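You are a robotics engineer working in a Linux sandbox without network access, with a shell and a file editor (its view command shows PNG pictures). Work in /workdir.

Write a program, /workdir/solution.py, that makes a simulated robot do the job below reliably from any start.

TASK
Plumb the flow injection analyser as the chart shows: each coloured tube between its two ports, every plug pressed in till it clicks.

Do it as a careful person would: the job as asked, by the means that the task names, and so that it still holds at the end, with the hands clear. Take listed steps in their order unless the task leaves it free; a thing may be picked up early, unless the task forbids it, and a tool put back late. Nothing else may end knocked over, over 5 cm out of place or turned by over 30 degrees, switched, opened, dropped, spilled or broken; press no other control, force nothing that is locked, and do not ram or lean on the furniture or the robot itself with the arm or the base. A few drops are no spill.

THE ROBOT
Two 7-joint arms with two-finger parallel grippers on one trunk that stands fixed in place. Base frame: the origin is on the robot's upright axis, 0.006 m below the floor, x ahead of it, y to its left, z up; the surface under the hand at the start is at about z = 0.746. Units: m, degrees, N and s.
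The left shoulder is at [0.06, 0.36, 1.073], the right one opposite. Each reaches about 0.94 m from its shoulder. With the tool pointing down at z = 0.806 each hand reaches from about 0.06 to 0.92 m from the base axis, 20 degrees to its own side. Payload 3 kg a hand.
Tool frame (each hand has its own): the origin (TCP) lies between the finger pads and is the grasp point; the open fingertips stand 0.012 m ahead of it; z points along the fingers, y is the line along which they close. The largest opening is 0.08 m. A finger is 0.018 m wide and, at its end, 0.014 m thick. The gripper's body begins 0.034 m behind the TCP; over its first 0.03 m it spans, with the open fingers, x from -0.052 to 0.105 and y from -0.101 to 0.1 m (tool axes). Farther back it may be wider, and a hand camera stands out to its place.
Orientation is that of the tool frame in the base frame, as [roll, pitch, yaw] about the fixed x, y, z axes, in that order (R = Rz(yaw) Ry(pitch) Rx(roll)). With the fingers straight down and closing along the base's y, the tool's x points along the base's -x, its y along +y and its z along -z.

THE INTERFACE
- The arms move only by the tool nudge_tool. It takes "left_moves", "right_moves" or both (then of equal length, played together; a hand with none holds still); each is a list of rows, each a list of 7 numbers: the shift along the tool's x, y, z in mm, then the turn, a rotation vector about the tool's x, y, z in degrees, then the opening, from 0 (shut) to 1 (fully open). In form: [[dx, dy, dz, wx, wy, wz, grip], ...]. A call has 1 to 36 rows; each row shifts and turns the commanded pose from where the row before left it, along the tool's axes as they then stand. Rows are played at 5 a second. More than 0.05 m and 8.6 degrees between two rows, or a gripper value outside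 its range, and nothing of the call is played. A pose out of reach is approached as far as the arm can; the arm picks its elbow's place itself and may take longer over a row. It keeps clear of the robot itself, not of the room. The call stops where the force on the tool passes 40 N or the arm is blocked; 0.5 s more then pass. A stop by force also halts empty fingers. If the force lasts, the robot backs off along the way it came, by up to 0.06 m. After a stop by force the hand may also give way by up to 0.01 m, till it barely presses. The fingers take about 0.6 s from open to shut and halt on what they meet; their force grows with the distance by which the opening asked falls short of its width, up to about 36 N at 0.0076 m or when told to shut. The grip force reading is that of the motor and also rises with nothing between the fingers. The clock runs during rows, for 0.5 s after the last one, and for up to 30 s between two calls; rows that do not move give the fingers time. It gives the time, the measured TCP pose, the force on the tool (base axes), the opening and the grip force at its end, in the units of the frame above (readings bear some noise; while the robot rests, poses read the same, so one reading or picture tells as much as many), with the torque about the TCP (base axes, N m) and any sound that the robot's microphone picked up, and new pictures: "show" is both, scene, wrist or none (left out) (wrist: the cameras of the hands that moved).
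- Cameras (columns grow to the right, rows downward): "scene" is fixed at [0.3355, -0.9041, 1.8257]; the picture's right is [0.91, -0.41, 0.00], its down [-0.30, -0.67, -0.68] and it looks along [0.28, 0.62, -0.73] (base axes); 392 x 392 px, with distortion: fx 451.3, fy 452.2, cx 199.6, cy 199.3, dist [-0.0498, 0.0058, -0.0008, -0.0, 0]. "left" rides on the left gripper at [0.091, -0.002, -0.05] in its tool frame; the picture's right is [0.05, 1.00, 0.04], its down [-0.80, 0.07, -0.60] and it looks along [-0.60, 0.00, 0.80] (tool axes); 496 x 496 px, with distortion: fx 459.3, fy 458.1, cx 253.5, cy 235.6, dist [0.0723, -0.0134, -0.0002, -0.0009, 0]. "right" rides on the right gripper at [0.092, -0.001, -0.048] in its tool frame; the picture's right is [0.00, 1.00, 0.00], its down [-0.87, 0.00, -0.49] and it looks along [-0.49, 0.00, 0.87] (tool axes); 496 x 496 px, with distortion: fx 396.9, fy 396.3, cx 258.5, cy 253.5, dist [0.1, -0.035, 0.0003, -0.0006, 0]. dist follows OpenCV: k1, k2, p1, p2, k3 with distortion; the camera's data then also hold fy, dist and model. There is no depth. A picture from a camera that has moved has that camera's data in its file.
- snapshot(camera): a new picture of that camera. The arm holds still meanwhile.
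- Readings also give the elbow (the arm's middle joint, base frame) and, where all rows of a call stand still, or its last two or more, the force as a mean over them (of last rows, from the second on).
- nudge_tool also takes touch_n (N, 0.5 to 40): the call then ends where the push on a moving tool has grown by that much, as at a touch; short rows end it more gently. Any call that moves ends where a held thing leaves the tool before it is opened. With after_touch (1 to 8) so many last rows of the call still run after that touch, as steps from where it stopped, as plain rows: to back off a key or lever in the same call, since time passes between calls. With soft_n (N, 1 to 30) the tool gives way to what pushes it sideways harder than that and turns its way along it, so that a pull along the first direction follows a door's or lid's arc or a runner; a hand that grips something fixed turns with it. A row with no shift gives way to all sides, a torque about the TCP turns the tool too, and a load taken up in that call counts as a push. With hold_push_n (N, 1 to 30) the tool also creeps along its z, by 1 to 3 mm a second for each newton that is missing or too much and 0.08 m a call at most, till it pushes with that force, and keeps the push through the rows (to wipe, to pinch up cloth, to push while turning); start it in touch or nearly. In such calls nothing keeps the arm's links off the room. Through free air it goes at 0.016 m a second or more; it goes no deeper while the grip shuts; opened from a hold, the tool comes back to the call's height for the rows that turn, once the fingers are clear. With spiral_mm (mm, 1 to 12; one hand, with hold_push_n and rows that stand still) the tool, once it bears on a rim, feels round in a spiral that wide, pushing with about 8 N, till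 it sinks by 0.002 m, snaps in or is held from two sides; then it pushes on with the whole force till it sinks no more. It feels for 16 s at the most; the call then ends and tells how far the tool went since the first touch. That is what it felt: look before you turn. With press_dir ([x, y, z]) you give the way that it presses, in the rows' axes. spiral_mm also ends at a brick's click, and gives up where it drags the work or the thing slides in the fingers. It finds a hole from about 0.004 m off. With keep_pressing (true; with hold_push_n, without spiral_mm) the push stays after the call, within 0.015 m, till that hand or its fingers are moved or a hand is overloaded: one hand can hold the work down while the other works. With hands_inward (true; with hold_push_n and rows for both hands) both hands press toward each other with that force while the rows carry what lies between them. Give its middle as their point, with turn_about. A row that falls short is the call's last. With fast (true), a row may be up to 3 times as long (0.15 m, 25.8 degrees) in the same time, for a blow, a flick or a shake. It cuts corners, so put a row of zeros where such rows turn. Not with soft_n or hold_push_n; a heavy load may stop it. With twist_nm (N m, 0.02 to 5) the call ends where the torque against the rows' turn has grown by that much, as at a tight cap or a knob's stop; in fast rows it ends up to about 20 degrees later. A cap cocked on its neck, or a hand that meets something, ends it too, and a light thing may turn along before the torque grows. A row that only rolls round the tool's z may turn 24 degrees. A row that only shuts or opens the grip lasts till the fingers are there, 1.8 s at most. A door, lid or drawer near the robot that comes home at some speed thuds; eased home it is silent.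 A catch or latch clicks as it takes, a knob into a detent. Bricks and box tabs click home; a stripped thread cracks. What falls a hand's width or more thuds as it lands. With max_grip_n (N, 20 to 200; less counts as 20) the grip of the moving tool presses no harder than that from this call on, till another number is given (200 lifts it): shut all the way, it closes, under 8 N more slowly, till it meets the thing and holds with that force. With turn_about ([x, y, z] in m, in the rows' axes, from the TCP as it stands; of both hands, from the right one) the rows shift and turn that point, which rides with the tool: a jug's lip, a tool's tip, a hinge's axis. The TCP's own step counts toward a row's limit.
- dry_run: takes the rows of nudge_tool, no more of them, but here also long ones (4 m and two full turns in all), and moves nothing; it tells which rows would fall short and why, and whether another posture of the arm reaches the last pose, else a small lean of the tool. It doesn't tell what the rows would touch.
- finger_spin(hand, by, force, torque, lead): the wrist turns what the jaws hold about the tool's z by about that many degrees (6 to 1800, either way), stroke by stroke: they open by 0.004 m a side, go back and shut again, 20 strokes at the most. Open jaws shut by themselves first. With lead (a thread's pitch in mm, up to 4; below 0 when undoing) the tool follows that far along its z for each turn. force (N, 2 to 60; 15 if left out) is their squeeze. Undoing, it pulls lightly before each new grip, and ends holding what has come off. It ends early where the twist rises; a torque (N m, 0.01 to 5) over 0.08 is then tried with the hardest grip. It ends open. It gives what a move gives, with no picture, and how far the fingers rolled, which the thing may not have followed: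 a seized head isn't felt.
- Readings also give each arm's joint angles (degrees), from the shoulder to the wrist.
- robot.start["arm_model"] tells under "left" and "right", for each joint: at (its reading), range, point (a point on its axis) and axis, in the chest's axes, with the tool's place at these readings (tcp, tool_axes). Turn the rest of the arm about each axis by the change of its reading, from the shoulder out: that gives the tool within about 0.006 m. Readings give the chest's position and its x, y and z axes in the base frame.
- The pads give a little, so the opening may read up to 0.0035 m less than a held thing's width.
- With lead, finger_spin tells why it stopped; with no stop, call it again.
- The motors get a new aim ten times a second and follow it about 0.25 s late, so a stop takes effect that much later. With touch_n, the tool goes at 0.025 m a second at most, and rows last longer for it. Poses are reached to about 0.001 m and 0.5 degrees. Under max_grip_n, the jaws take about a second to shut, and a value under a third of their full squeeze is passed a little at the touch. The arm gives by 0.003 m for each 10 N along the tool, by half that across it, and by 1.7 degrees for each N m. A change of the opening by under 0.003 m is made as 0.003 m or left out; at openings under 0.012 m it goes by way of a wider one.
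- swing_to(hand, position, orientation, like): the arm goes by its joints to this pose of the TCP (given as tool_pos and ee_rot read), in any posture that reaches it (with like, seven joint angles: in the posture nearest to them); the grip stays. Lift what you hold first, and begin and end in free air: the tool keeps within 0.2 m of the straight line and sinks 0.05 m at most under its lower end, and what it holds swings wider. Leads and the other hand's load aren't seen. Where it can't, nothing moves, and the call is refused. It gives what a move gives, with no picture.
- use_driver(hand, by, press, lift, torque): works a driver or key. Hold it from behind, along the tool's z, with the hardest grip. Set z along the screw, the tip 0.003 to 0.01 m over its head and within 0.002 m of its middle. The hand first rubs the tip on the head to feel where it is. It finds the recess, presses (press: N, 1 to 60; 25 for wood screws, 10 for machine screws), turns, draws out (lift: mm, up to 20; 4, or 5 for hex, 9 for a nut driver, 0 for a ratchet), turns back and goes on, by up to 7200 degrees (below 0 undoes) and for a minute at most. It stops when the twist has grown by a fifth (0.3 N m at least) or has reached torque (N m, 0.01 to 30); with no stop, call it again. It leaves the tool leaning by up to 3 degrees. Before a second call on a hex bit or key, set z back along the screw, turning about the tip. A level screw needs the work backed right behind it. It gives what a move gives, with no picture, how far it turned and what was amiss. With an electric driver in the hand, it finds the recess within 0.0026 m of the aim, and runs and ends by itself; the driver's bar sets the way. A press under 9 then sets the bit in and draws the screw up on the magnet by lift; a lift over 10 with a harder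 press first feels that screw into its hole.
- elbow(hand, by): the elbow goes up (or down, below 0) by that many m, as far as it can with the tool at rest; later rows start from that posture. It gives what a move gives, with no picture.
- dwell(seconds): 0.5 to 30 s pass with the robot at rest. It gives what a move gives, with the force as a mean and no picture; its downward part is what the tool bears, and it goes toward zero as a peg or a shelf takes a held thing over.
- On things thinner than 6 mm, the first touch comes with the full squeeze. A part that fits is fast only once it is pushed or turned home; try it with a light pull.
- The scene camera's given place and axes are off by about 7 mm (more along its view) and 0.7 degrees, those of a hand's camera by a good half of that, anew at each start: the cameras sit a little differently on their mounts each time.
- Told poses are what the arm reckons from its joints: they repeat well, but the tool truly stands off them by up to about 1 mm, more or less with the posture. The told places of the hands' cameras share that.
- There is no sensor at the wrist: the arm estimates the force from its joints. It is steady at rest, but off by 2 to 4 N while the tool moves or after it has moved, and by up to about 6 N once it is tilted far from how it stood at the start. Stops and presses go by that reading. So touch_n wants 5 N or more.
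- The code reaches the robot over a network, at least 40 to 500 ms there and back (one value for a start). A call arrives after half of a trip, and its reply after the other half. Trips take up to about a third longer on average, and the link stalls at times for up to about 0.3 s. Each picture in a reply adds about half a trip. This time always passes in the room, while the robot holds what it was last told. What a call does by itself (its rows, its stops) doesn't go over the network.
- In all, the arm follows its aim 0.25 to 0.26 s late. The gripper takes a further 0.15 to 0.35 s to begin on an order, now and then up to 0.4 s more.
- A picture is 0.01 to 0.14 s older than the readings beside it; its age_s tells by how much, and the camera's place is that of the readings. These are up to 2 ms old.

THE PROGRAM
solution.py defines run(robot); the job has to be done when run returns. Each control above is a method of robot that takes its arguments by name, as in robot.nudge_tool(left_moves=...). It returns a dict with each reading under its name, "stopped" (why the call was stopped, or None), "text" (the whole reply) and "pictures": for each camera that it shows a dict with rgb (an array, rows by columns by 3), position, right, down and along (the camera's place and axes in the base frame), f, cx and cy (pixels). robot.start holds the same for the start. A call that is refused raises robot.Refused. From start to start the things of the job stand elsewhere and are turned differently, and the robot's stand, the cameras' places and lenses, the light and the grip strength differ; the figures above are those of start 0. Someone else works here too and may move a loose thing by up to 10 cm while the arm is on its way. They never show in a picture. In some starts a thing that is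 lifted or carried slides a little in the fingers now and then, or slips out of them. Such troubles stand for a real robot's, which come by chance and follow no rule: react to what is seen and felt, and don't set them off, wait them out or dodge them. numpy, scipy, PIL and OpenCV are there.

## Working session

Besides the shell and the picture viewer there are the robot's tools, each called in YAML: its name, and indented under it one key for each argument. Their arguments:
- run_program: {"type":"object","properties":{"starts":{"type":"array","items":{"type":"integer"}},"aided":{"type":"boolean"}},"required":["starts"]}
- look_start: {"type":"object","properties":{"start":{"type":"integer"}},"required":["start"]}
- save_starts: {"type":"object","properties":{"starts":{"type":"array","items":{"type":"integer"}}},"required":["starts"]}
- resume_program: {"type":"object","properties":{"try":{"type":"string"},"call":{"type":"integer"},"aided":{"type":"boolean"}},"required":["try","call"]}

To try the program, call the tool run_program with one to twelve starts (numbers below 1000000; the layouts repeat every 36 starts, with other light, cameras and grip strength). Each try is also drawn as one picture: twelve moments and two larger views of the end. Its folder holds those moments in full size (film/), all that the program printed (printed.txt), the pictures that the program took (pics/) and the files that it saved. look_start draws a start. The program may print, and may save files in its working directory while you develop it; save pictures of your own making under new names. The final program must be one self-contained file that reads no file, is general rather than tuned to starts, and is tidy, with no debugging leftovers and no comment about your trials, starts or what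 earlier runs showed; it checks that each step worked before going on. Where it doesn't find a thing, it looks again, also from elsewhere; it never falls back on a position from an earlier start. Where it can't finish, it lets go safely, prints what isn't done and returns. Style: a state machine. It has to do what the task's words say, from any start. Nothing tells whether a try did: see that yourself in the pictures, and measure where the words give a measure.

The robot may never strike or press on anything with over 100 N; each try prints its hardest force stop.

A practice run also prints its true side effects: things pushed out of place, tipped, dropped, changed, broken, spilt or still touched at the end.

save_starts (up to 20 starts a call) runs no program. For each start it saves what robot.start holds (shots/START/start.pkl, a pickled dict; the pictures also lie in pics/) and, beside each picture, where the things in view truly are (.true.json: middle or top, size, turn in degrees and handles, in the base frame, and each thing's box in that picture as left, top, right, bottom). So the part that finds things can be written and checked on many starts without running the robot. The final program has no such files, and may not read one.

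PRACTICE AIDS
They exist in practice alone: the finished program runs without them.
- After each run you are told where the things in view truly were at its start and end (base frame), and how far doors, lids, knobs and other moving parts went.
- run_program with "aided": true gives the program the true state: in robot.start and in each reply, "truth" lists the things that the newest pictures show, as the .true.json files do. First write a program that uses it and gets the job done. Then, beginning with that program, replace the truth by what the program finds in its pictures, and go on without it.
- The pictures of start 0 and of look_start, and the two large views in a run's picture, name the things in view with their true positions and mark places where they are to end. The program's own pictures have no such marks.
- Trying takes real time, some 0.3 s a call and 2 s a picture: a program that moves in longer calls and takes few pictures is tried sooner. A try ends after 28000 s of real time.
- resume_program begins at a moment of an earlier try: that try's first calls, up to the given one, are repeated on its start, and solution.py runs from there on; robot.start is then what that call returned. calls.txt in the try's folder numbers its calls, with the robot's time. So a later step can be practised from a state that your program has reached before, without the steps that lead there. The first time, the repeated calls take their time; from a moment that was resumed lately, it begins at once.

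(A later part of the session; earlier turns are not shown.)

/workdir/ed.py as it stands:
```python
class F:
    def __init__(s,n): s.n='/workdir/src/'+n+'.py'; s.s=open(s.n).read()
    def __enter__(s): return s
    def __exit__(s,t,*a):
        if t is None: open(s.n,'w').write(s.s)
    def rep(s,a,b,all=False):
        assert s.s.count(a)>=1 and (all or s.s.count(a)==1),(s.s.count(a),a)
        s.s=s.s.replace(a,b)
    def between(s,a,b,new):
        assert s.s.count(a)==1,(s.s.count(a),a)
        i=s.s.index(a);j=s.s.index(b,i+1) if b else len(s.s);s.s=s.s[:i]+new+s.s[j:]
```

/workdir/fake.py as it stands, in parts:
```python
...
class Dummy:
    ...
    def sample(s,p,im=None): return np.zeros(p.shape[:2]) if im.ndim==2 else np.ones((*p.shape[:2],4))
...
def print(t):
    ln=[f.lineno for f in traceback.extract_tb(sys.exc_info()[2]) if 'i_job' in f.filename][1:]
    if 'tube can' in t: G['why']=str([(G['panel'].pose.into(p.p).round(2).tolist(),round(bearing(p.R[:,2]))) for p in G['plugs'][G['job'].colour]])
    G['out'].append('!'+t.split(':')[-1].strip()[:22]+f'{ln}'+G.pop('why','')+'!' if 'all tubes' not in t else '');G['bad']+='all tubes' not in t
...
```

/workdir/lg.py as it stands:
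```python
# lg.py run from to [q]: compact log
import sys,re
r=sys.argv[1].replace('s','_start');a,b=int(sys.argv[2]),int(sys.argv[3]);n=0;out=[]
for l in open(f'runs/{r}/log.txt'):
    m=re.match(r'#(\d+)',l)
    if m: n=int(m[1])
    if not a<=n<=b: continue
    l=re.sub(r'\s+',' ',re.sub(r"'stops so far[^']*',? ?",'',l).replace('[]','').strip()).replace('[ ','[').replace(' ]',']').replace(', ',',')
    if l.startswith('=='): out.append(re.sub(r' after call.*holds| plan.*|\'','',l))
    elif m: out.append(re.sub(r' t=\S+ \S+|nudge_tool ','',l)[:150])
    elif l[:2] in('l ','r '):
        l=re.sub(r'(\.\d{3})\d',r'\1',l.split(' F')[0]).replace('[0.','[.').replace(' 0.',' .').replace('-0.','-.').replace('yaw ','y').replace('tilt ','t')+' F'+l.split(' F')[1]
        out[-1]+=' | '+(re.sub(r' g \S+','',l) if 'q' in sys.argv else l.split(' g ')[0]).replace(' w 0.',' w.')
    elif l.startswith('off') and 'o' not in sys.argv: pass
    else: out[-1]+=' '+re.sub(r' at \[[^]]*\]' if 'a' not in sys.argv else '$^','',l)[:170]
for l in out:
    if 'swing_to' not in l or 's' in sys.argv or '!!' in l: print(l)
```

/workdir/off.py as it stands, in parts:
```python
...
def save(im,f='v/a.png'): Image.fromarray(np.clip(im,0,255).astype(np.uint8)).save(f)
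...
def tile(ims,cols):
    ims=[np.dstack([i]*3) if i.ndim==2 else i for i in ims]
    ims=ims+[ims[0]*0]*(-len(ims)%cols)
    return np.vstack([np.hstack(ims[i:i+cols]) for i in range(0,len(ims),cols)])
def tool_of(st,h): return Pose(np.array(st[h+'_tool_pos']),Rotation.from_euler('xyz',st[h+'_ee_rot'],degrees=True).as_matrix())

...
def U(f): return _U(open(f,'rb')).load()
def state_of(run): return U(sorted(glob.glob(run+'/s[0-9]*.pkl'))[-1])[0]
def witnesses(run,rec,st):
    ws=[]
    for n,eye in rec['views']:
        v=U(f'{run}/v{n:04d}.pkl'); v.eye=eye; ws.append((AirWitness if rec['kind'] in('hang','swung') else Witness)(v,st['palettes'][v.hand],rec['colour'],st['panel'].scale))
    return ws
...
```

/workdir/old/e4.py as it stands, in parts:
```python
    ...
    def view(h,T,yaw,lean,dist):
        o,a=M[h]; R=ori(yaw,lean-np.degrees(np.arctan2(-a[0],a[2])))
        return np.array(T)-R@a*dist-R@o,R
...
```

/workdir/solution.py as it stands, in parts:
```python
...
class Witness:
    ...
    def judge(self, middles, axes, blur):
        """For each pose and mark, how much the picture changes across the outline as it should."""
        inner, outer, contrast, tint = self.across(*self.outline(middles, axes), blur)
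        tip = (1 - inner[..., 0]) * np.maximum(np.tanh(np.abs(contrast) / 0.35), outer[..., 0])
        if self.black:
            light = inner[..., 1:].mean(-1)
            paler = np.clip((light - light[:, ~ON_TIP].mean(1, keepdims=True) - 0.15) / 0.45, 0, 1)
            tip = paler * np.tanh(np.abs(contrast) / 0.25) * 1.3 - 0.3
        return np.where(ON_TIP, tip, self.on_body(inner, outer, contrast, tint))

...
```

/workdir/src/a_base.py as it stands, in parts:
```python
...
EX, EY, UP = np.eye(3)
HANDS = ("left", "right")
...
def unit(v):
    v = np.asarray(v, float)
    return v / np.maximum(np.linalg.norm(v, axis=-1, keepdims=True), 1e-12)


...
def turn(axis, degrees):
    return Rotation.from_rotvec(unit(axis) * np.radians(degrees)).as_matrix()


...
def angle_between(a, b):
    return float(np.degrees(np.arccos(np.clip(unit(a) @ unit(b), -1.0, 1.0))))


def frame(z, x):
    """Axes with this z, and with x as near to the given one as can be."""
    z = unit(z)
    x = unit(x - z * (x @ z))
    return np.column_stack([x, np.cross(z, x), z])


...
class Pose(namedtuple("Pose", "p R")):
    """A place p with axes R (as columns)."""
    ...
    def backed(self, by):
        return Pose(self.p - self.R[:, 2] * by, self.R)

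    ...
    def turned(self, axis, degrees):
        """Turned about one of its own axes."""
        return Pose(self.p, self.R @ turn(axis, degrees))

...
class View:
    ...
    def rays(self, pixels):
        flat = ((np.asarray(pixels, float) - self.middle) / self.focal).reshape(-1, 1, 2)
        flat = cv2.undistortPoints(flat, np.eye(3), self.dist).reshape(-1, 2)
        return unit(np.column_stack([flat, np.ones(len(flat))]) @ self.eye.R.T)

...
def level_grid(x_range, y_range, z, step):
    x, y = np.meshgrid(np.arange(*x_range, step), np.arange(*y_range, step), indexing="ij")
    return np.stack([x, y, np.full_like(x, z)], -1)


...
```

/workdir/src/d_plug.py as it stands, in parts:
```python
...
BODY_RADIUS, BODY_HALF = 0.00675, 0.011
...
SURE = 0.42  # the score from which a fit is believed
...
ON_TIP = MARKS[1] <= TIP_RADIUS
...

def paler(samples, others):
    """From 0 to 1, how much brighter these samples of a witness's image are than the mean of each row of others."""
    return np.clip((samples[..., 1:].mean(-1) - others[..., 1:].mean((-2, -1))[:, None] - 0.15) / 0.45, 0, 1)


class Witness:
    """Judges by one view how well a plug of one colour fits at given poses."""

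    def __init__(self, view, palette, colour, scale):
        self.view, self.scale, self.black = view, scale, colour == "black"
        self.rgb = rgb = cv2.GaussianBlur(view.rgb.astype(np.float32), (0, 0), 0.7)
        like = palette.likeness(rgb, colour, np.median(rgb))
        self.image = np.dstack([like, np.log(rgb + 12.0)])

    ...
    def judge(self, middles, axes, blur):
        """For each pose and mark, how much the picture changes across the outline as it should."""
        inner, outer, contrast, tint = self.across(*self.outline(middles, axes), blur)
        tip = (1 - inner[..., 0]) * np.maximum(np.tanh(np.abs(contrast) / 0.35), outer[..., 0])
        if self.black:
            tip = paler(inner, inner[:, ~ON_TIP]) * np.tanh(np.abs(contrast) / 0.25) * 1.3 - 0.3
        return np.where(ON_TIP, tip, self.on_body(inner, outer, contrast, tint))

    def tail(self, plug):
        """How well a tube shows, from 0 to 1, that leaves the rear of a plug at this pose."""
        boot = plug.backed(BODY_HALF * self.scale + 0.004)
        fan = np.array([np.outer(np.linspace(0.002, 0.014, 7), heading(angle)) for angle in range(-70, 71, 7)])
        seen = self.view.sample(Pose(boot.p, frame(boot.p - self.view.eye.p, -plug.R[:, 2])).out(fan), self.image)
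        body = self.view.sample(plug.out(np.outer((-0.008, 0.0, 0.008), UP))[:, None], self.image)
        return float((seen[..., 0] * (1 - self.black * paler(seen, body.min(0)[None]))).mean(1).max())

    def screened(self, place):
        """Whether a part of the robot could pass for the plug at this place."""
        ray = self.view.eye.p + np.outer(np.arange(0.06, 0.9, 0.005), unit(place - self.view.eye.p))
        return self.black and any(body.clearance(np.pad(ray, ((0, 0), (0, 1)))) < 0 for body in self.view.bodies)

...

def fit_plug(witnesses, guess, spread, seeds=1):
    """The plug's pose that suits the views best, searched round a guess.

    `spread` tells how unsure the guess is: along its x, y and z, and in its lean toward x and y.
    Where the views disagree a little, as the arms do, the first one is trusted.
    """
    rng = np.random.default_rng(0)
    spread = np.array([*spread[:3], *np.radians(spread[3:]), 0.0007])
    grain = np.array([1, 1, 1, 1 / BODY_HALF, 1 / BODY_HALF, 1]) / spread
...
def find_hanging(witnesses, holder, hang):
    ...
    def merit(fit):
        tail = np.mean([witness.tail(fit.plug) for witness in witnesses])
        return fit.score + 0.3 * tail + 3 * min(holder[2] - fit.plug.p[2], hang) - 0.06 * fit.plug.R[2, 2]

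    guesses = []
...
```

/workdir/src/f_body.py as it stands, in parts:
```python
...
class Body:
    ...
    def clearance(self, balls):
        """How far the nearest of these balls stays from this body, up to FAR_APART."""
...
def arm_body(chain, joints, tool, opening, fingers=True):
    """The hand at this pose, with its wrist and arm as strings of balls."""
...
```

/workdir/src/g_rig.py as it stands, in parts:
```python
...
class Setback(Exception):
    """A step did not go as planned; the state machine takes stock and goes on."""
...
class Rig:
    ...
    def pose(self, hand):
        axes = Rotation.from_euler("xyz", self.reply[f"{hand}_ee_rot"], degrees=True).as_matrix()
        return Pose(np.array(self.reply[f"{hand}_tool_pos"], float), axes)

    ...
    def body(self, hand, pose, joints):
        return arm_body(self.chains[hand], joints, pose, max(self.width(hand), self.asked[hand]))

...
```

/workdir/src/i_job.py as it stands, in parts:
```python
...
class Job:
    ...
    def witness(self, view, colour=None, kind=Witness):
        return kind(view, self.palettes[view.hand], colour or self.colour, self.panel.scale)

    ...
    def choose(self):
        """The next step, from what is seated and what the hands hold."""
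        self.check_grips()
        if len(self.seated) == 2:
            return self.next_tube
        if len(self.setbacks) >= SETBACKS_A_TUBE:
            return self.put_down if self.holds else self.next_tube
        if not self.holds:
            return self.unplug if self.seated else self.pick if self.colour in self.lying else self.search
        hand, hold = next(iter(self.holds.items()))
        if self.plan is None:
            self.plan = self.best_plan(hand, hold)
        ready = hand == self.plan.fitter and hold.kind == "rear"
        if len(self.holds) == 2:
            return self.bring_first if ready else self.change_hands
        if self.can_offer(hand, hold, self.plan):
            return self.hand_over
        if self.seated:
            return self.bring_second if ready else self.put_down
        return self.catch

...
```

View /workdir/v/hang_b.png

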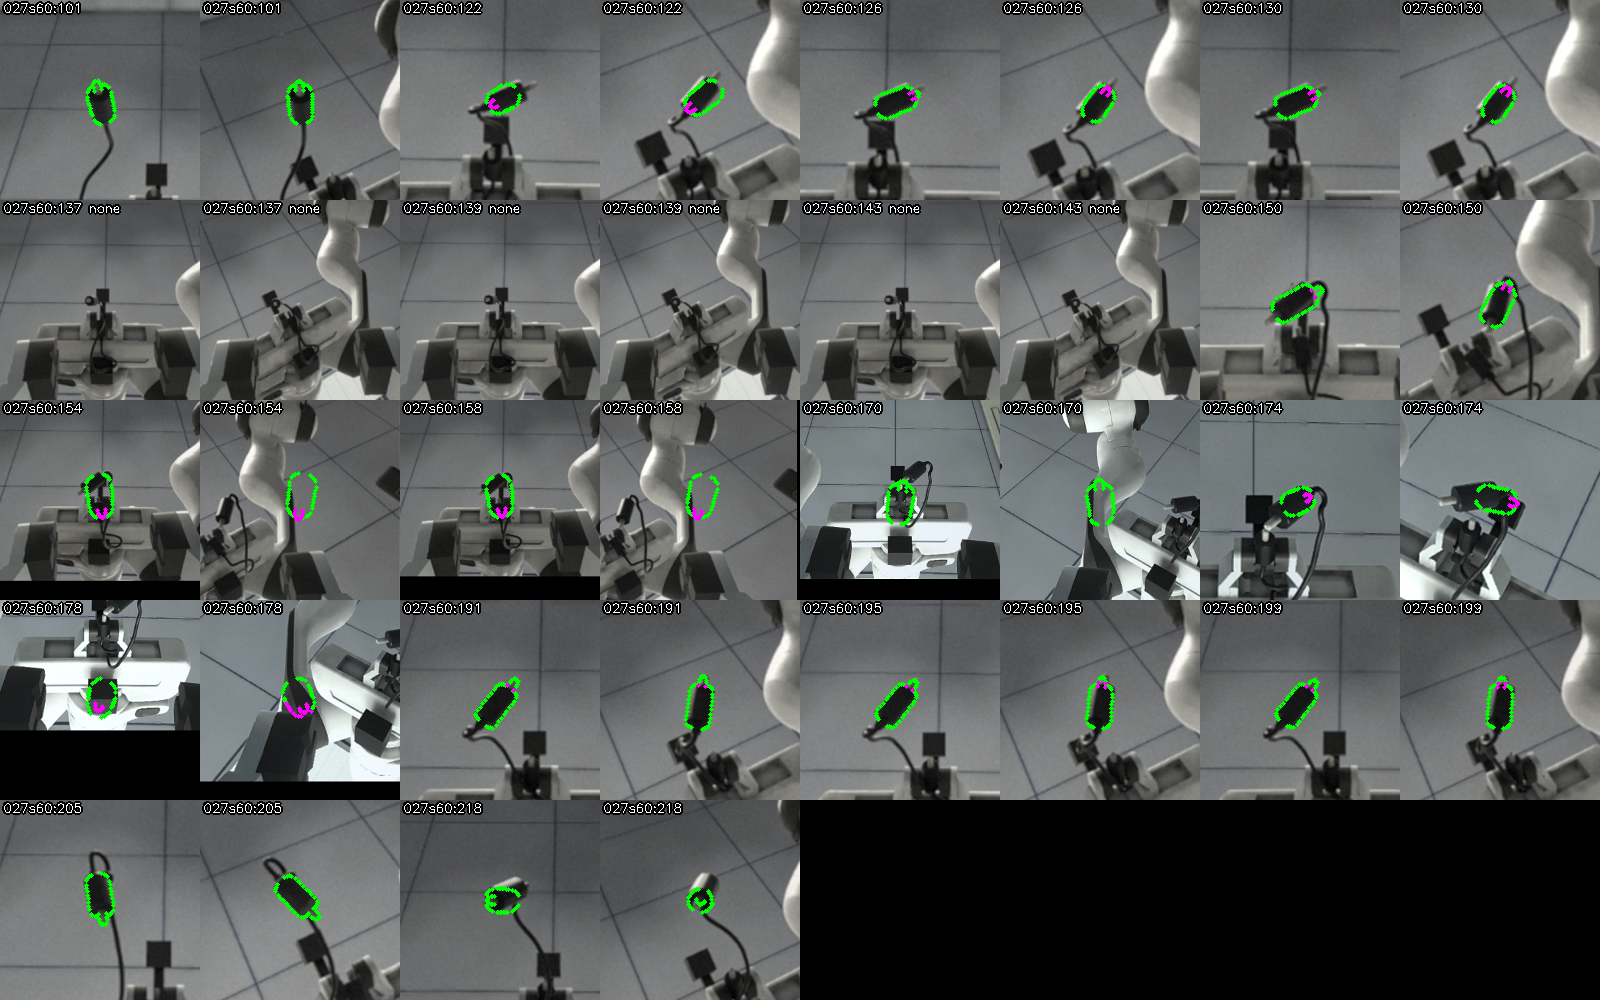

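```bash
cd /workdir && cat > t_tail.py <<'EOF'
# tail evidence of recorded fits, as they are and turned round
exec(open('off.py').read())
def t_ridge(w,plug,lo=.004,hi=.018,k=.3):
    boot=plug.backed(BODY_HALF*w.scale+0.004)
    fan=np.array([level_grid((lo,hi+.001),(-.0035,.004),0.,.0035)@turn(UP,a).T for a in range(-72,73,4)])
    s=w.view.sample(Pose(boot.p,frame(boot.p-w.view.eye.p,-plug.R[:,2])).out(fan).reshape(len(fan),-1,3),w.image).reshape(*fan.shape[:3],4)
    light=s[...,1:].mean(-1)
    r=np.clip((light[...,::2].min(-1)-light[...,1])/k,0,1)*s[...,1,0] if w.black else s[...,1,0]-s[...,::2,0].max(-1)
    return float(r.mean(1).max())
def t_like(w,plug):
    fan=np.array([unit(np.array([x,y,-1.0])) for x,y in itertools.product(np.linspace(-.6,.6,7),repeat=2)])
    lines=plug.backed(BODY_HALF*w.scale+0.003).out(fan[:,None]*np.linspace(0.002,0.016,8)[:,None])
    return float(w.view.sample(lines,w.image)[...,0].mean(1).max())
tail=globals()[sys.argv[1]] if sys.argv[1]!='own' else lambda w,p:w.tail(p)
out=[]
for f in sorted(glob.glob('runs/0[12]*/fits.pkl')):
    run=f[:-9]
    if run[5:8]<'014': continue
    try: F=U(f);st=state_of(run)
    except Exception as e: continue
    seen=set()
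    for i,x in enumerate(F):
        k=x.get('kind')
        if x['colour']!='black' and len(sys.argv)<3: continue
        if k=='hang' or k=='locate' and x['state']=='hand_over' and len(x['views'])==2 and run[5:8]>='020':
            if x['views'][0][0] in seen: continue
            seen.add(x['views'][0][0])
            ws=witnesses(run,x,st);p=x['fit'].plug
            out.append((run[5:].replace('_start','s')+f':{i}',k,x['colour'],x['fit'].score,[tail(w,p) for w in ws],[tail(w,p.turned(EX,180)) for w in ws],angle_between(p.R[:,2],-UP)))
for k in('hang','locate'):
  for b in(0,1):
    r=[x for x in out if x[1]==k and (x[2]=='black')==b]
    if not r: continue
    T=np.array([[np.mean(x[4]),np.mean(x[5])] for x in r]);print(k,b,len(r),np.percentile(T,[0,1,5,50,95,99,100],axis=0).T.round(2).tolist())
    for x in sorted(r,key=lambda x:np.mean(x[4])-np.mean(x[5])*(k=='hang'))[:26 if k=='hang' and b else 7]: print('  ',x[0],x[2],round(x[3],2),np.round(x[4],2),np.round(x[5],2),round(x[6]))
EOF
python t_tail.py t_ridge all
```

```text
hang 0 604 [[0.0, 0.17, 0.37, 0.93, 1.0, 1.0, 1.0], [-0.05, 0.0, 0.0, 0.0, 0.04, 0.09, 0.35]]
   014s16:52 red 0.55 [0.09 0.  ] [0.32 0.33] 135
   026s30:14 blue 0.85 [0.35 0.16] [0.42 0.28] 32
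   014s7:11 blue 0.42 [0. 0.] [0. 0.] 72
   014s7:12 blue 0.42 [0.14 0.05] [0.   0.14] 28
   026s30:107 orange 0.77 [0.38 0.11] [0.43 0.  ] 72
   014s2:102 purple 0.68 [0.06 0.18] [0.  0.1] 33
   026s30:72 green 0.52 [0.06 0.45] [0.36 0.  ] 7
hang 1 111 [[0.05, 0.13, 0.34, 0.97, 1.0, 1.0, 1.0], [0.0, 0.01, 0.02, 0.1, 0.44, 0.78, 0.98]]
   027s60:101 black 0.85 [0.04 0.07] [0.99 0.97] 171
   027s60:218 black 0.76 [0.22 0.44] [1.  0.6] 138
   027s60:130 black 0.48 [0.2  0.18] [0.69 0.6 ] 24
   027s60:150 black 0.52 [0.05 0.2 ] [0.47 0.4 ] 25
   027s60:154 black 0.76 [0.   0.39] [0.42 0.15] 169
   027s60:137 black 0.61 [0.64 0.13] [0.   0.89] 13
   027s60:191 black 0.56 [0.37 0.75] [0.73 0.4 ] 30
   027s60:209 black 0.76 [0.42 0.63] [0.51 0.5 ] 89
   027s60:174 black 0.59 [0.33 0.34] [0.2 0.4] 135
   027s60:170 black 0.68 [0.4  0.31] [0.4  0.23] 131
   027s60:122 black 0.56 [0.42 0.74] [0.63 0.22] 36
   027s60:178 black 0.67 [0.67 0.24] [0.23 0.3 ] 130
   015s16:117 black 0.68 [0.27 0.52] [0.2  0.22] 47
   015s16:122 black 0.71 [0.46 0.48] [0.22 0.2 ] 46
   027s60:205 black 0.7 [0.35 0.8 ] [0.24 0.34] 172
   027s60:199 black 0.67 [0.29 0.8 ] [0.2  0.23] 173
   027s60:195 black 0.66 [0.29 0.8 ] [0.2  0.21] 172
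   027s60:158 black 0.54 [0.57 0.36] [0.   0.25] 18
   026s32:104 black 0.91 [0.52 0.64] [0.23 0.18] 19
   020s1:80 black 0.79 [0.57 0.35] [0.   0.04] 6
   027s60:126 black 0.64 [0.5  0.85] [0.2  0.23] 172
   027s60:220 black 0.75 [0.61 0.36] [0.03 0.01] 24
   015s16:113 black 0.75 [0.6  0.74] [0.08 0.12] 25
   027s60:143 black 0.57 [0.94 0.56] [0.14 0.21] 38
   027s60:139 black 0.7 [0.8 0.8] [0.2  0.23] 174
   026s60:125 black 0.82 [0.8  0.42] [0.04 0.01] 44
locate 0 446 [[0.22, 0.44, 0.57, 0.95, 1.0, 1.0, 1.0], [0.0, 0.0, 0.01, 0.06, 0.1, 0.15, 0.2]]
   020s2:9 blue 0.75 [0.4  0.04] [0.02 0.31] 56
   027s63:11 blue 0.68 [0.39 0.17] [0.21 0.18] 57
   020s0:10 blue 0.78 [0.2  0.46] [0.05 0.14] 73
   027s64:86 purple 0.79 [0.64 0.15] [0.   0.07] 55
   023s52:14 blue 0.87 [0.28 0.59] [0.02 0.07] 56
   027s33:31 yellow 0.83 [0.63 0.24] [0.   0.08] 57
   020s23:24 yellow 0.82 [0.69 0.27] [0.   0.14] 54
locate 1 80 [[0.18, 0.31, 0.6, 0.93, 1.0, 1.0, 1.0], [0.05, 0.12, 0.17, 0.23, 0.44, 0.55, 0.56]]
   027s60:106 black 0.62 [0.2  0.16] [0.5 0.6] 59
   027s60:240 black 0.73 [0.46 0.23] [0.35 0.39] 57
   027s60:187 black 0.73 [0.62 0.52] [0.34 0.4 ] 57
   020s20:89 black 0.94 [0.7  0.45] [0.19 0.2 ] 57
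   027s60:214 black 0.66 [0.6 0.6] [0.6 0.4] 57
   027s60:166 black 0.95 [0.65 0.6 ] [0.26 0.36] 53
   026s60:146 black 0.73 [0.8  0.48] [0.46 0.42] 52
```

```bash
cd /workdir && PYTHONPATH=. python - <<'EOF'
from ed import F
with F('d_plug') as f:
    f.between('''    def tail(self, plug):
''','''    def screened(self''','''    def tail(self, plug):
        """How well a thin line of the colour shows, up to 1, that leaves the rear of a plug at this pose."""
        boot = plug.backed(BODY_HALF * self.scale + 0.004).p
        strip = level_grid((0.004, 0.019), (-0.0035, 0.004), 0.0, 0.0035)
        fan = np.array([strip.reshape(-1, 3) @ turn(UP, angle) for angle in range(-72, 73, 4)])
        seen = self.view.sample(Pose(boot, frame(boot - self.view.eye.p, -plug.R[:, 2])).out(fan), self.image)
        seen = seen.reshape(len(fan), *strip.shape[:2], -1)
        marked = -seen[..., 1:].mean(-1) / 0.3 if self.black else seen[..., 0]
        ridge = np.clip(marked[..., 1] - marked[..., ::2].max(-1), 0, seen[..., 1, 0])
        return float(ridge.mean(1).max())

''')
    f.between('def paler(','class Witness:','')
    f.rep('''            tip = paler(inner, inner[:, ~ON_TIP]) * np.tanh(np.abs(contrast) / 0.25) * 1.3 - 0.3
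''','''            light = inner[..., 1:].mean(-1)
            paler = np.clip((light - light[:, ~ON_TIP].mean(1, keepdims=True) - 0.15) / 0.45, 0, 1)
            tip = paler * np.tanh(np.abs(contrast) / 0.25) * 1.3 - 0.3
''')
    f.rep('''def fit_plug(witnesses''','''def way_round(witnesses, plug):
    """Near 1 if these views show the tube at the plug's rear, near -1 if they show it at the other end."""
    return np.mean([witness.tail(plug) - witness.tail(plug.turned(EX, 180)) for witness in witnesses])


def fit_plug(witnesses''')
    f.rep('''        tail = np.mean([witness.tail(fit.plug) for witness in witnesses])
        return fit.score + 0.3 * tail + 3 * min(holder[2] - fit.plug.p[2], hang) - 0.06 * fit.plug.R[2, 2]
''','''        drop = min(holder[2] - fit.plug.p[2], hang)
        return fit.score + 0.5 * way_round(witnesses, fit.plug) + 3 * drop - 0.06 * fit.plug.R[2, 2]
''')
EOF
cat > t_way.py <<'EOF'
exec(open('off.py').read())
import collections
o=collections.defaultdict(list)
for f in sorted(glob.glob('runs/0[2-9]*/fits.pkl')):
    run=f[:-9];F=U(f);st=state_of(run)
    for i,x in enumerate(F):
        k=x.get('kind')
        if k=='swung' and x['fit'].scores[0]>SURE or k=='locate' and x['state']=='hand_over':
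            o[k,len(x['views']),x['colour']=='black'].append((round(way_round(witnesses(run,x,st),x['fit'].plug),2),run[5:].replace('_start','s')+f':{i}',round(x['fit'].score,2)))
for k,v in o.items(): print(k,len(v),np.percentile([x[0] for x in v],[5,50]),sorted(v)[:9])
EOF
(python t_h2.py b '01[45]s*' '02*') > v/hb.txt 2>&1 & python t_way.py; wait; cat v/hb.txt
```

```text
('locate', 1, False) 451 [0.38 0.82] [(np.float64(-0.76), '023s49:29', 0.84), (np.float64(-0.06), '026s27:10', 0.86), (np.float64(-0.02), '027s63:10', 0.69), (np.float64(0.04), '020s2:8', 0.73), (np.float64(0.1), '020s0:8', 0.73), (np.float64(0.22), '020s19:56', 0.81), (np.float64(0.28), '026s60:30', 0.73), (np.float64(0.29), '020s20:72', 0.94), (np.float64(0.29), '023s40:21', 0.81)]
('locate', 2, False) 446 [0.6  0.88] [(np.float64(0.08), '027s63:11', 0.68), (np.float64(0.26), '020s2:9', 0.75), (np.float64(0.3), '020s0:10', 0.78), (np.float64(0.47), '026s27:11', 0.8), (np.float64(0.48), '023s52:14', 0.87), (np.float64(0.48), '027s33:31', 0.83), (np.float64(0.49), '020s23:24', 0.82), (np.float64(0.5), '026s30:91', 0.87), (np.float64(0.52), '027s64:86', 0.79)]
('swung', 2, False) 415 [0.287 0.6  ] [(np.float64(0.01), '026s30:84', 0.71), (np.float64(0.03), '020s3:72', 0.84), (np.float64(0.06), '023s49:10', 0.78), (np.float64(0.08), '020s17:26', 0.74), (np.float64(0.18), '026s30:31', 0.79), (np.float64(0.19), '023s52:26', 0.89), (np.float64(0.2), '023s48:10', 0.81), (np.float64(0.21), '023s52:34', 0.9), (np.float64(0.21), '026s32:83', 0.84)]
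('locate', 1, True) 111 [0.145 0.52 ] [(np.float64(-0.45), '027s60:105', 0.82), (np.float64(-0.41), '027s60:104', 0.59), (np.float64(-0.12), '026s60:144', 0.91), (np.float64(-0.06), '027s60:239', 0.77), (np.float64(0.12), '027s60:186', 0.8), (np.float64(0.14), '027s60:238', 0.78), (np.float64(0.15), '020s19:88', 0.93), (np.float64(0.19), '026s33:104', 0.74), (np.float64(0.19), '027s60:165', 0.74)]
('locate', 2, True) 134 [-0.    0.63] [(np.float64(-0.37), '027s60:106', 0.62), (np.float64(-0.37), '027s60:107', 0.69), (np.float64(-0.37), '027s60:109', 0.63), (np.float64(-0.36), '027s60:108', 0.52), (np.float64(-0.07), '027s60:241', 0.75), (np.float64(-0.03), '027s60:242', 0.69), (np.float64(-0.0), '027s60:240', 0.73), (np.float64(-0.0), '027s60:243', 0.74), (np.float64(0.1), '027s60:214', 0.66)]
('swung', 2, True) 80 [-0.044  0.4  ] [(np.float64(-0.73), '027s60:102', 0.64), (np.float64(-0.56), '027s60:219', 0.65), (np.float64(-0.12), '027s60:138', 0.43), (np.float64(-0.12), '027s60:160', 0.36), (np.float64(-0.04), '026s60:123', 0.77), (np.float64(-0.04), '027s60:194', 0.29), (np.float64(-0.03), '027s60:192', 0.29), (np.float64(-0.03), '027s60:193', 0.28), (np.float64(0.0), '026s33:108', 0.71)]
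027s60:101 black was 0.85 then 0.64 now (0.73, 1, 179, array([1.  , 0.98]))
027s60:122 black was 0.56 then 0.17 now (0.51, 138, 107, array([0.41, 0.6 ]))
027s60:126 black was 0.64 then -0.06 now (0.61, 140, 62, array([0.67, 0.97]))
027s60:130 black was 0.48 then 0.0 now (0.64, 132, 92, array([0.6 , 0.91]))
027s60:137 black was 0.61 then 0.43 now None
027s60:139 black was 0.7 then -0.06 now None
027s60:143 black was 0.57 then 0.22 now None
027s60:150 black was 0.52 then -0.07 now (0.68, 79, 88, array([0.08, 0.27]))
027s60:154 black was 0.76 then 0.3 now (0.7, 92, 63, array([0.12, 0.36]))
027s60:158 black was 0.54 then 0.39 now (0.68, 83, 115, array([0.06, 0.39]))
027s60:170 black was 0.68 then 0.33 now (0.46, 125, 47, array([0.43, 1.  ]))
027s60:174 black was 0.59 then 0.19 now (0.53, 67, 50, array([0.37, 0.66]))
027s60:178 black was 0.67 then 0.18 now (0.53, 145, 44, array([0.35, 1.  ]))
027s60:191 black was 0.56 then 0.29 now (0.66, 102, 110, array([0.45, 0.6 ]))
027s60:195 black was 0.66 then 0.01 now (0.66, 103, 88, array([0.6 , 0.55]))
027s60:199 black was 0.67 then -0.03 now (0.65, 101, 89, array([0.6 , 0.64]))
027s60:205 black was 0.7 then 0.02 now (0.74, 131, 100, array([0.64, 0.85]))
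027s60:218 black was 0.76 then 0.65 now (0.62, 1, 179, array([0.97, 0.65]))
111
```

View /workdir/v/hang_b.png

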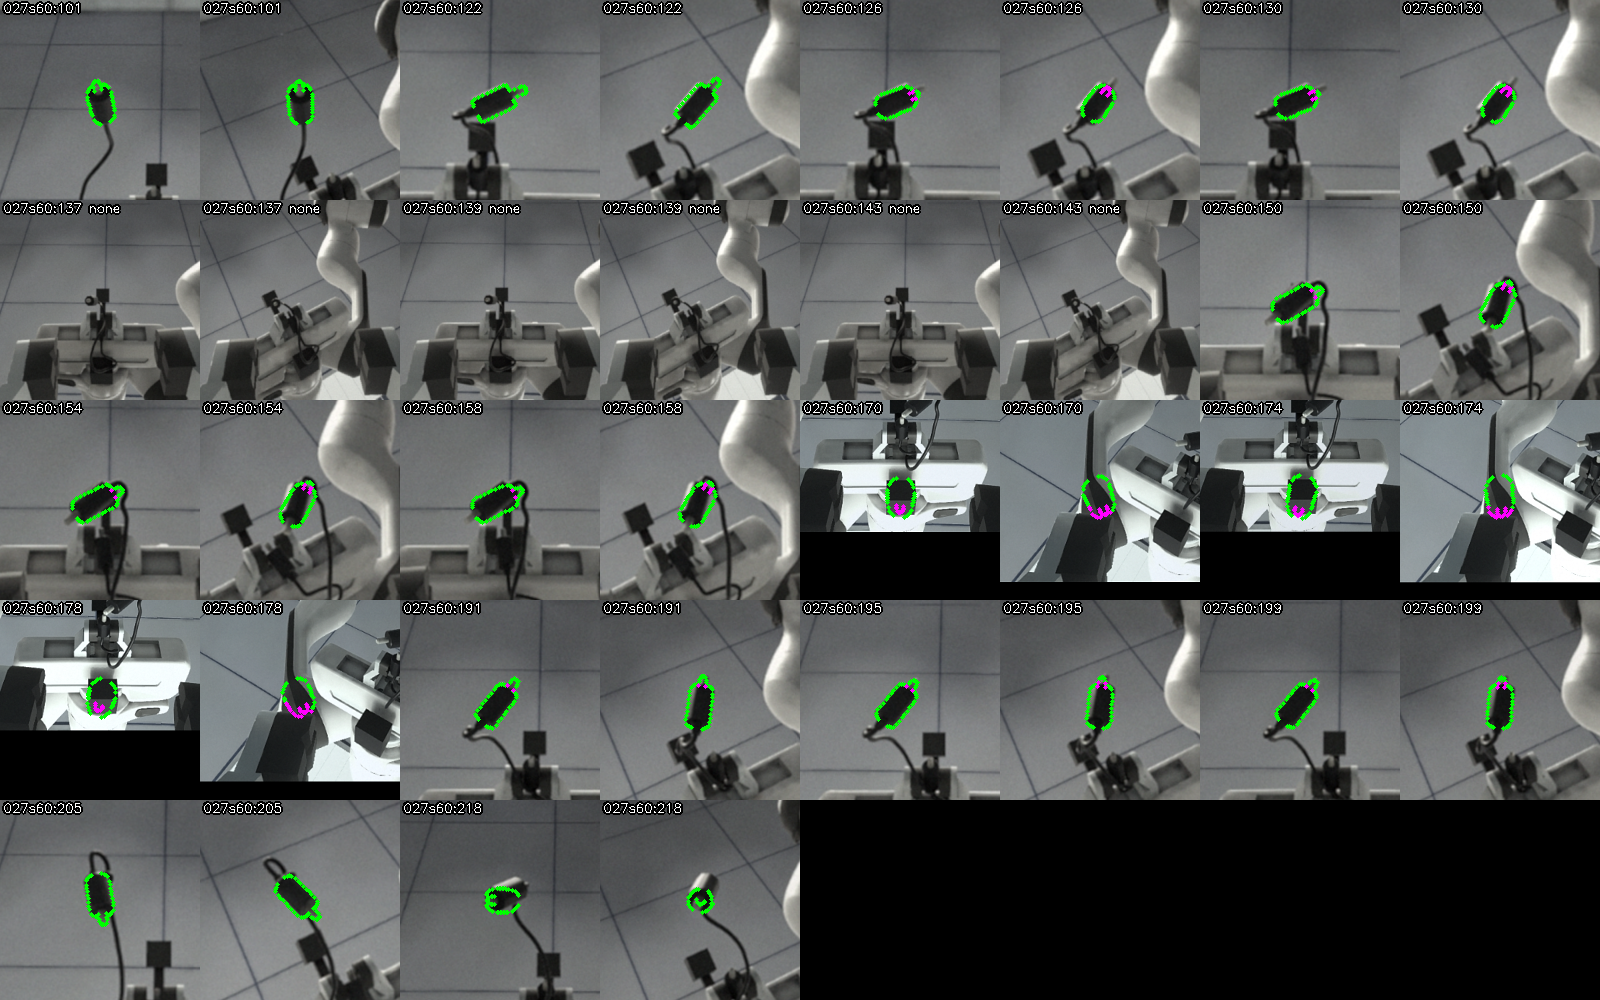

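```bash
cd /workdir && PYTHONPATH=. python - <<'EOF'
from ed import F
with F('d_plug') as f:
    f.rep('''        return self.black and any(body.clearance(np.pad(ray, ((0, 0), (0, 1)))) < 0 for body in self.view.bodies)
''','''        return self.black and any(body.clearance(np.pad(ray, ((0, 0), (0, 1)))) < 0.01 for body in self.view.bodies)
''')
    f.rep('''UNSEEN = 0.25 ''','''BACK_TO_FRONT = -0.25  # the way_round from which a fit is taken to be reversed
UNSEEN = 0.25 ''')
with F('i_job') as f:
    f.rep('''            if fit.scores[0] > SURE and min(fit.scores) > max(fit.scores) - 0.3:
''','''            if fit.scores[0] > SURE and min(fit.scores) > max(fit.scores) - 0.3:
                if way_round(witnesses, fit.plug) < BACK_TO_FRONT:
                    raise Setback("the plug hangs the other way round")
''')
    f.rep('''            raise Setback("the plug has turned in the fingers")
''','''            raise Setback("the plug has turned in the fingers")
        if way_round([self.witness(view) for view in views], held) < BACK_TO_FRONT:
            raise Setback("the plug is held back to front")
''')
EOF
(python t_h2.py b '01[45]s*' '02*') > v/hb.txt 2>&1 &
grep -n -i "passe\|40 N\|stopped" runs/027_start64/log.txt | cut -c1-400 | head; wait; cat v/hb.txt
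```

```text
100:#46 t=89.2 [89s] nudge_tool 6 {'touch_n': 6} ["stopped in row 6 (right hand): the force on the tool changed by as much as was asked; the commanded pose now lies on the row's line, as far along as the tool got"]
461:#183 t=304.7 [446s] nudge_tool 7 {'touch_n': 6} ["stopped in row 6 (right hand): the force on the tool changed by as much as was asked; the commanded pose now lies on the row's line, as far along as the tool got"]
796:#309 t=496.6 [781s] nudge_tool 7 {'touch_n': 6} ["stopped in row 7 (left hand): the force on the tool changed by as much as was asked; the commanded pose now lies on the row's line, as far along as the tool got"]
1123:#430 t=680.6 [1123s] nudge_tool 7 {'touch_n': 6} ["stopped in row 7 (left hand): the force on the tool changed by as much as was asked; the commanded pose now lies on the row's line, as far along as the tool got"]
1539:#564 t=865.5 [1534s] nudge_tool 2  ['heard: snap', 'stops so far: 1, the hardest at 40 N', 'stopped in row 2 (right hand): the force on the tool passed its limit at 40 N (the readings are from after the stop); the commanded pose is now the measured one']
1542:#565 t=866.3 [1536s] nudge_tool 1  ['stops so far: 1, the hardest at 40 N']
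1546:#566 t=868.2 [1542s] nudge_tool 1  ['stops so far: 1, the hardest at 40 N']
1548:#567 t=869.5 [1545s] nudge_tool 3  ['stops so far: 1, the hardest at 40 N']
1550:#568 t=870.6 [1547s] nudge_tool 1  ['stops so far: 1, the hardest at 40 N']
1553:#569 t=873.9 [1555s] nudge_tool 10 {'touch_n': 8} ['stops so far: 1, the hardest at 40 N', "stopped in row 6 (right hand): the force on the tool changed by as much as was asked; the commanded pose now lies on the row's line, as far along as the tool got"]
027s60:101 black was 0.85 then 0.64 now (0.73, 1, 179, array([1.  , 0.98]))
027s60:122 black was 0.56 then 0.17 now (0.51, 138, 107, array([0.41, 0.6 ]))
027s60:126 black was 0.64 then -0.06 now (0.61, 140, 62, array([0.67, 0.97]))
027s60:130 black was 0.48 then 0.0 now (0.64, 132, 92, array([0.6 , 0.91]))
027s60:137 black was 0.61 then 0.43 now None
027s60:139 black was 0.7 then -0.06 now None
027s60:143 black was 0.57 then 0.22 now None
027s60:150 black was 0.52 then -0.07 now None
027s60:154 black was 0.76 then 0.3 now None
027s60:158 black was 0.54 then 0.39 now None
027s60:170 black was 0.68 then 0.33 now (0.45, 141, 123, array([0.2, 0.2]))
027s60:174 black was 0.59 then 0.19 now (0.51, 66, 63, array([0.33, 0.57]))
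027s60:178 black was 0.67 then 0.18 now (0.45, 124, 37, array([0.4 , 0.53]))
027s60:191 black was 0.56 then 0.29 now (0.66, 102, 110, array([0.45, 0.6 ]))
027s60:195 black was 0.66 then 0.01 now (0.66, 103, 88, array([0.6 , 0.55]))
027s60:199 black was 0.67 then -0.03 now (0.65, 101, 89, array([0.6 , 0.64]))
027s60:205 black was 0.7 then 0.02 now (0.74, 131, 100, array([0.64, 0.85]))
027s60:218 black was 0.76 then 0.65 now (0.62, 1, 179, array([0.97, 0.65]))
027s60:225 black was 0.7 then 0.77 now None
111
```

```bash
cd /workdir && python lg.py 027s64 460 580 | grep -vE "^#[0-9]+ [0-9]+ \| " | cut -c1-210 | head -90; ls runs/027_start64/pics | awk -F_ '$1>=490 && $1<=610' | grep png | tr '\n' ' '
```

```text
#464 look right
== green line_up {right: (rear,[0.0,0.0,-9.5],-90),left: (front,[4.9,0.0,14.4],12)}
#467 look right
#468 look left TRACK moved [0.8 -0.5 0.] -0.01 TRACK moved [-1.6 0.4 0.] 0.14 anchor True [-0. 0.04 0.] anchor True [-2.04 0.87 0.] fit51 locate v[467,468] 0.55 [0.89 0.3] d=[-0.4 0. -0.3] lean=[1.2 0.8] tilt 1
#469 3 to port [0.13 -0.31 -5.99] | r [.704 -.126 .816] y90 t1.5 F[0.3,1.4,0.9] w.0123
#470 1 to port [0.28 -0.21 -4.79] | r [.704 -.126 .815] y90 t1.5 F[1.1,1.8,0.9] w.0123
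#471 1 to port [0.28 -0.01 -3.69] | r [.704 -.126 .814] y90 t1.5 F[-0.8,1.2,1.9] w.0123
#472 1 to port [0.38 -0.01 -2.69] | r [.704 -.126 .813] y90 t1.5 F[-0.4,0.6,0.9] w.0123
#473 1 to port [0.18 -0.11 -1.49] | r [.704 -.126 .811] y90 t1.5 F[-0.5,1.3,1.7] w.0123
#474 1 to port [0.28 -0.31 -0.39] | r [.704 -.126 .810] y90 t1.5 F[0.3,1.7,1.7] w.0123
== green press {right: (rear,[0.6,0.1,-9.2],-89),left: (front,[4.9,0.0,14.4],12)} mouth [0.7042 -0.1266 0.8103]
#475 1 to port [0.28 -0.11 0.01] | r [.704 -.126 .810] y90 t1.5 F[0.9,1.9,2.4] w.0123
#476 1 to port [0.18 -0.11 0.21] | r [.704 -.126 .810] y90 t1.5 F[0.8,1.9,3.5] w.0123
#477 2 to port [0.43 0.34 1.4] | r [.703 -.127 .808] y90 t1.6 F[0.9,3.5,6.0] w.0123
#478 2 to port [0.03 0.44 2.1] | r [.704 -.127 .808] y90 t1.7 F[1.7,3.2,7.3] w.0123
#479 2 to port [0.03 0.34 2.8] | r [.704 -.127 .807] y90 t1.7 F[0.4,3.4,9.2] w.0123
#480 2 to port [-0.12 0.29 3.6] | r [.704 -.127 .806] y90 t1.9 F[1.2,4.1,11.9] w.0123
#481 2 to port [-0.02 0.59 4.4] | r [.704 -.127 .805] y90 t1.9 F[0.2,3.8,15.4] w.0123
#482 2 to port [-0.17 0.49 5.] | r [.704 -.127 .805] y90 t2.0 F[0.9,3.0,17.3] w.0126
#483 2 ['heard: snap'] to port [-0.32 0.34 8.3] | r [.704 -.127 .802] y90 t2.1 F[3.5,3.5,14.4] w.0126
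#484 4 to port [-0.22 0.39 8.41] | r [.704 -.127 .801] y90 t1.6 F[3.9,2.3,-2.2] w.0126
== green release {right: (rear,[0.6,0.1,-9.2],-89),left: (front,[4.9,0.0,14.4],12)}
== green rise {left: (front,[4.9,0.0,14.4],12)}
#488 10 {'touch_n': 8} | r [.704 -.127 .936] y90 t1.5 F[-0.8,3.0,-1.2] w.0396
== green hand_over {left: (front,[4.9,0.0,14.4],12)}
#490 look right fit52 locate v[490] 0.87 [0.89] d=[1.8 -0.9 -3.8] lean=[-4.8 1.4] tilt 52.8 TRUE err [0.1 -2.8 4.] tilt 57
#493 look right fit53 locate v[493,490] 0.79 [0.83 0.85] d=[-1.5 0.4 4.4] lean=[1.2 -0.3] tilt 54.0 TRUE err [-0.1 -0. 0.] tilt 57
== green bring_second {right: (rear,[-0.0,-0.0,-11.0],-90)}
#500 look right
== green line_up {right: (rear,[-0.0,-0.0,-11.0],-90)}
#503 look right
#504 look left anchor True [-0.39 -0.29 0.] anchor True [-1.39 -0.23 0.] fit54 locate v[503,504] 0.64 [0.77 0.54] d=[-0. -0.9 -0.1] lean=[-0.6 2.6] tilt 2.4 TRUE err [-1. 0.1 0.7] tilt 4
== green brush {right: (rear,[-0.1,1.4,-10.8],-91)}
== green line_up {right: (rear,[-0.1,1.4,-10.8],-91)}
#510 look right
#511 look left anchor False [0. 0. 0.] anchor False [0. 0. 0.] fit55 locate v[510,511] 0.60 [0.74 0.51] d=[-0.2 1.2 -0.1] lean=[2.8 -2.1] tilt 3.6 TRUE err [-0.2 0.6 0.7] tilt 5
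== green brush {right: (rear,[0.7,-0.2,-10.7],-88)}
== green line_up {right: (rear,[0.7,-0.2,-10.7],-88)}
#517 look right
#518 look left anchor False [0. 0. 0.] anchor False [0. 0. 0.] fit56 locate v[517,518] 0.63 [0.78 0.55] d=[0.9 -0.3 0.6] lean=[-12.3 -1.3] tilt 12.3 TRUE err [-0.8 0.1 -0.6] tilt 2
== green brush {right: (rear,[-2.6,-0.2,-11.0],-100)}
== green line_up {right: (rear,[-2.6,-0.2,-11.0],-100)}
#524 look right
#525 look left TRACK moved [1.3 -0.7 0.] 0.0 anchor False [0. 0. 0.] anchor True [-0.01 0.01 0.] fit57 locate v[524,525] 0.62 [0.74 0.55] d=[0.4 0.4 -0.9] lean=[5.3 -1.4] tilt 5.4 TRUE err [-1.4 1.5 0.9] tilt 1
== green brush {right: (rear,[-2.1,-0.8,-10.3],-95)}
== green line_up {right: (rear,[-2.1,-0.8,-10.3],-95)}
#531 look right
#532 look left anchor False [0. 0. 0.] anchor True [-0.01 -0.9 0.] fit58 locate v[531,532] 0.55 [0.73 0.41] d=[-0.9 -0. 0.2] lean=[8.2 2.2] tilt 8.1 TRUE err [-1. 1.2 1.] tilt 9
== green brush {right: (rear,[0.3,-0.3,-10.6],-87)}
== green line_up {right: (rear,[0.3,-0.3,-10.6],-87)}
#538 look right
#539 look left anchor False [0. 0. 0.] anchor False [0. 0. 0.] fit59 locate v[538,539] 0.54 [0.67 0.44] d=[-0.4 -0. 0.1] lean=[-1.9 -0.3] tilt 2.1 TRUE err [-0.4 0.6 0.5] tilt 1
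== green brush {right: (rear,[0.3,-0.4,-10.8],-89)}
== green line_up {right: (rear,[0.3,-0.4,-10.8],-89)}
#545 look right
#546 look left anchor False [0. 0. 0.] anchor True [0.21 -0.49 0.] fit60 locate v[545,546] 0.55 [0.7 0.43] d=[0.8 -0.2 -0.1] lean=[0.5 0.5] tilt 0.7 TRUE err [-0.6 0.7 0.9] tilt 3
#547 1 to port [0.54 0.6 -6.31] | r [.607 -.061 .818] y-34 t1.6 F[-0.5,0.2,0.8] w.0125
#548 1 to port [0.14 -0.3 -5.11] | r [.607 -.060 .816] y-34 t1.6 F[-1.1,-0.2,1.0] w.0125
#549 1 to port [0.24 -0.4 -4.01] | r [.607 -.060 .815] y-34 t1.6 F[-0.4,0.4,1.1] w.0125
#550 1 to port [-0.66 0.3 -2.91] | r [.608 -.061 .814] y-34 t1.6 F[-1.4,1.0,1.2] w.0125
#551 1 to port [0.24 -0.2 -1.81] | r [.607 -.060 .813] y-34 t1.6 F[-1.4,0.6,1.4] w.0125
#552 1 to port [0.24 -0.2 -0.81] | r [.607 -.060 .812] y-34 t1.6 F[-1.3,1.4,1.2] w.0125
== green press {right: (rear,[-0.3,-0.1,-10.7],-88)} mouth [0.6074 -0.0609 0.8118]
#553 1 to port [0.14 -0.4 -0.31] | r [.607 -.060 .812] y-34 t1.6 F[-1.4,1.6,1.7] w.0125
#554 1 to port [0.14 -0.4 -0.21] | r [.607 -.060 .812] y-34 t1.6 F[-1.8,1.4,3.1] w.0125
#555 2 to port [0.41 -0.45 -0.11] | r [.607 -.060 .811] y-34 t1.6 F[-1.7,2.2,6.7] w.0125
#556 2 to port [0.78 -1.09 1.89] | r [.606 -.06 .809] y-34 t1.6 F[-2.7,4.4,8.4] w.0125
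#557 2 to port [0.54 -1.03 2.39] | r [.606 -.059 .809] y-34 t2.0 F[-3.7,4.0,11.1] w.0125
#558 2 to port [0.73 -0.99 3.49] | r [.606 -.06 .808] y-34 t2.1 F[-2.0,3.9,14.6] w.0125
#559 2 to port [0.69 -1.06 3.89] | r [.606 -.059 .807] y-34 t2.2 F[-2.8,3.3,17.4] w.0125
#560 2 to port [0.59 -1.22 5.29] | r [.606 -.059 .806] y-34 t2.4 F[-2.0,3.5,19.5] w.0125
#561 2 to port [0.49 -0.92 5.99] | r [.606 -.060 .805] y-34 t2.4 F[-2.7,3.1,22.1] w.0125
#562 2 to port [0.55 -0.89 6.39] | r [.606 -.060 .805] y-34 t2.5 F[-3.2,2.5,26.8] w.0125
#563 2 to port [0.44 -0.95 6.49] | r [.606 -.060 .805] y-34 t2.6 F[-3.2,3.4,30.2] w.0125
#564 2 ['heard: snap','stopped in row 2 (right hand): the force on the tool passed its limit at 40 N (the readings are from after the stop); the comma to port [0.54 -1.1 8.88] | r [.606 -.06 .802] y-34 t2.8 F[-
#565 1 to port [0.47 -1.06 8.79] | r [.606 -.06 .803] y-34 t2.8 F[-5.9,3.7,3.1] w.0125
== green release {right: (rear,[-0.3,-0.1,-10.7],-88)}
== green rise {}
#569 10 {'touch_n': 8} ["stopped in row 6 (right hand): the force on the tool changed by as much as was asked; the commanded pose now lies on the row' | r [.609 -.061 .878] y-34 t3.2 F[2.9,2.8,-4.0] w.0402
#572 5 {'touch_n': 6} | r [.579 -.041 .852] y-34 t2.4 F[-0.6,0.7,0.4] w.0144
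#573 8 {'touch_n': 9} | r [.578 -.042 .936] y-34 t2.4 F[-1.8,1.2,0.2] w.0144
== green next_tube {}
== orange pick {}
#579 look right fit61 lying v[579] 1.09 [0.79] d=[0. 0. 0.] lean=[-0. -0.] tilt 88.5 TRUE err [1. -0.2 -0.3] tilt 90 fit62 lying v[579] 1.07 [0.77] d=[0. 0. 0.] lean=[0. 0.] tilt 89.1 TRUE err [0.1 0.5 -0.3] ti
497_left.png 500_left.png 503_left.png 505_left.png 513_right.png 516_right.png 517_left.png 540_right.png 543_right.png 550_right.png 553_right.png 554_left.png 561_right.png 562_left.png 568_right.png 569_left.png 575_right.png 576_left.png 582_right.png 583_left.png 590_right.png 591_left.png 597_right.png 598_left.png 
```

```bash
cd /workdir && python - <<'EOF'
exec(open('off.py').read())
run='runs/027_start60';F=U(run+'/fits.pkl');st=state_of(run);ims=[]
for i in (170,225):
  for w in witnesses(run,F[i],st):
    s=w.view.state;ch=st['rig'].chains
    w.view.bodies=[arm_body(ch[h],np.radians(s[h+'_joint angles']),tool_of(s,h),s[h+'_width']) for h in HANDS]
    im=w.view.rgb.copy()
    px=np.array(list(itertools.product(range(4,496,9),repeat=2)))
    for u,r in zip(px,w.view.rays(px)):
        ray=np.pad(w.view.eye.p+np.outer(np.arange(.06,.9,.005),r),((0,0),(0,1)));c=min(b.clearance(ray) for b in w.view.bodies)
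        if c<.01: cv2.circle(im,tuple(u.tolist()),1,(255,0,0) if c<0 else (255,255,0),-1)
    ims.append(cv2.resize(im,(400,400),interpolation=cv2.INTER_AREA))
save(tile(ims,4))
EOF
```

```text
(no output)
```

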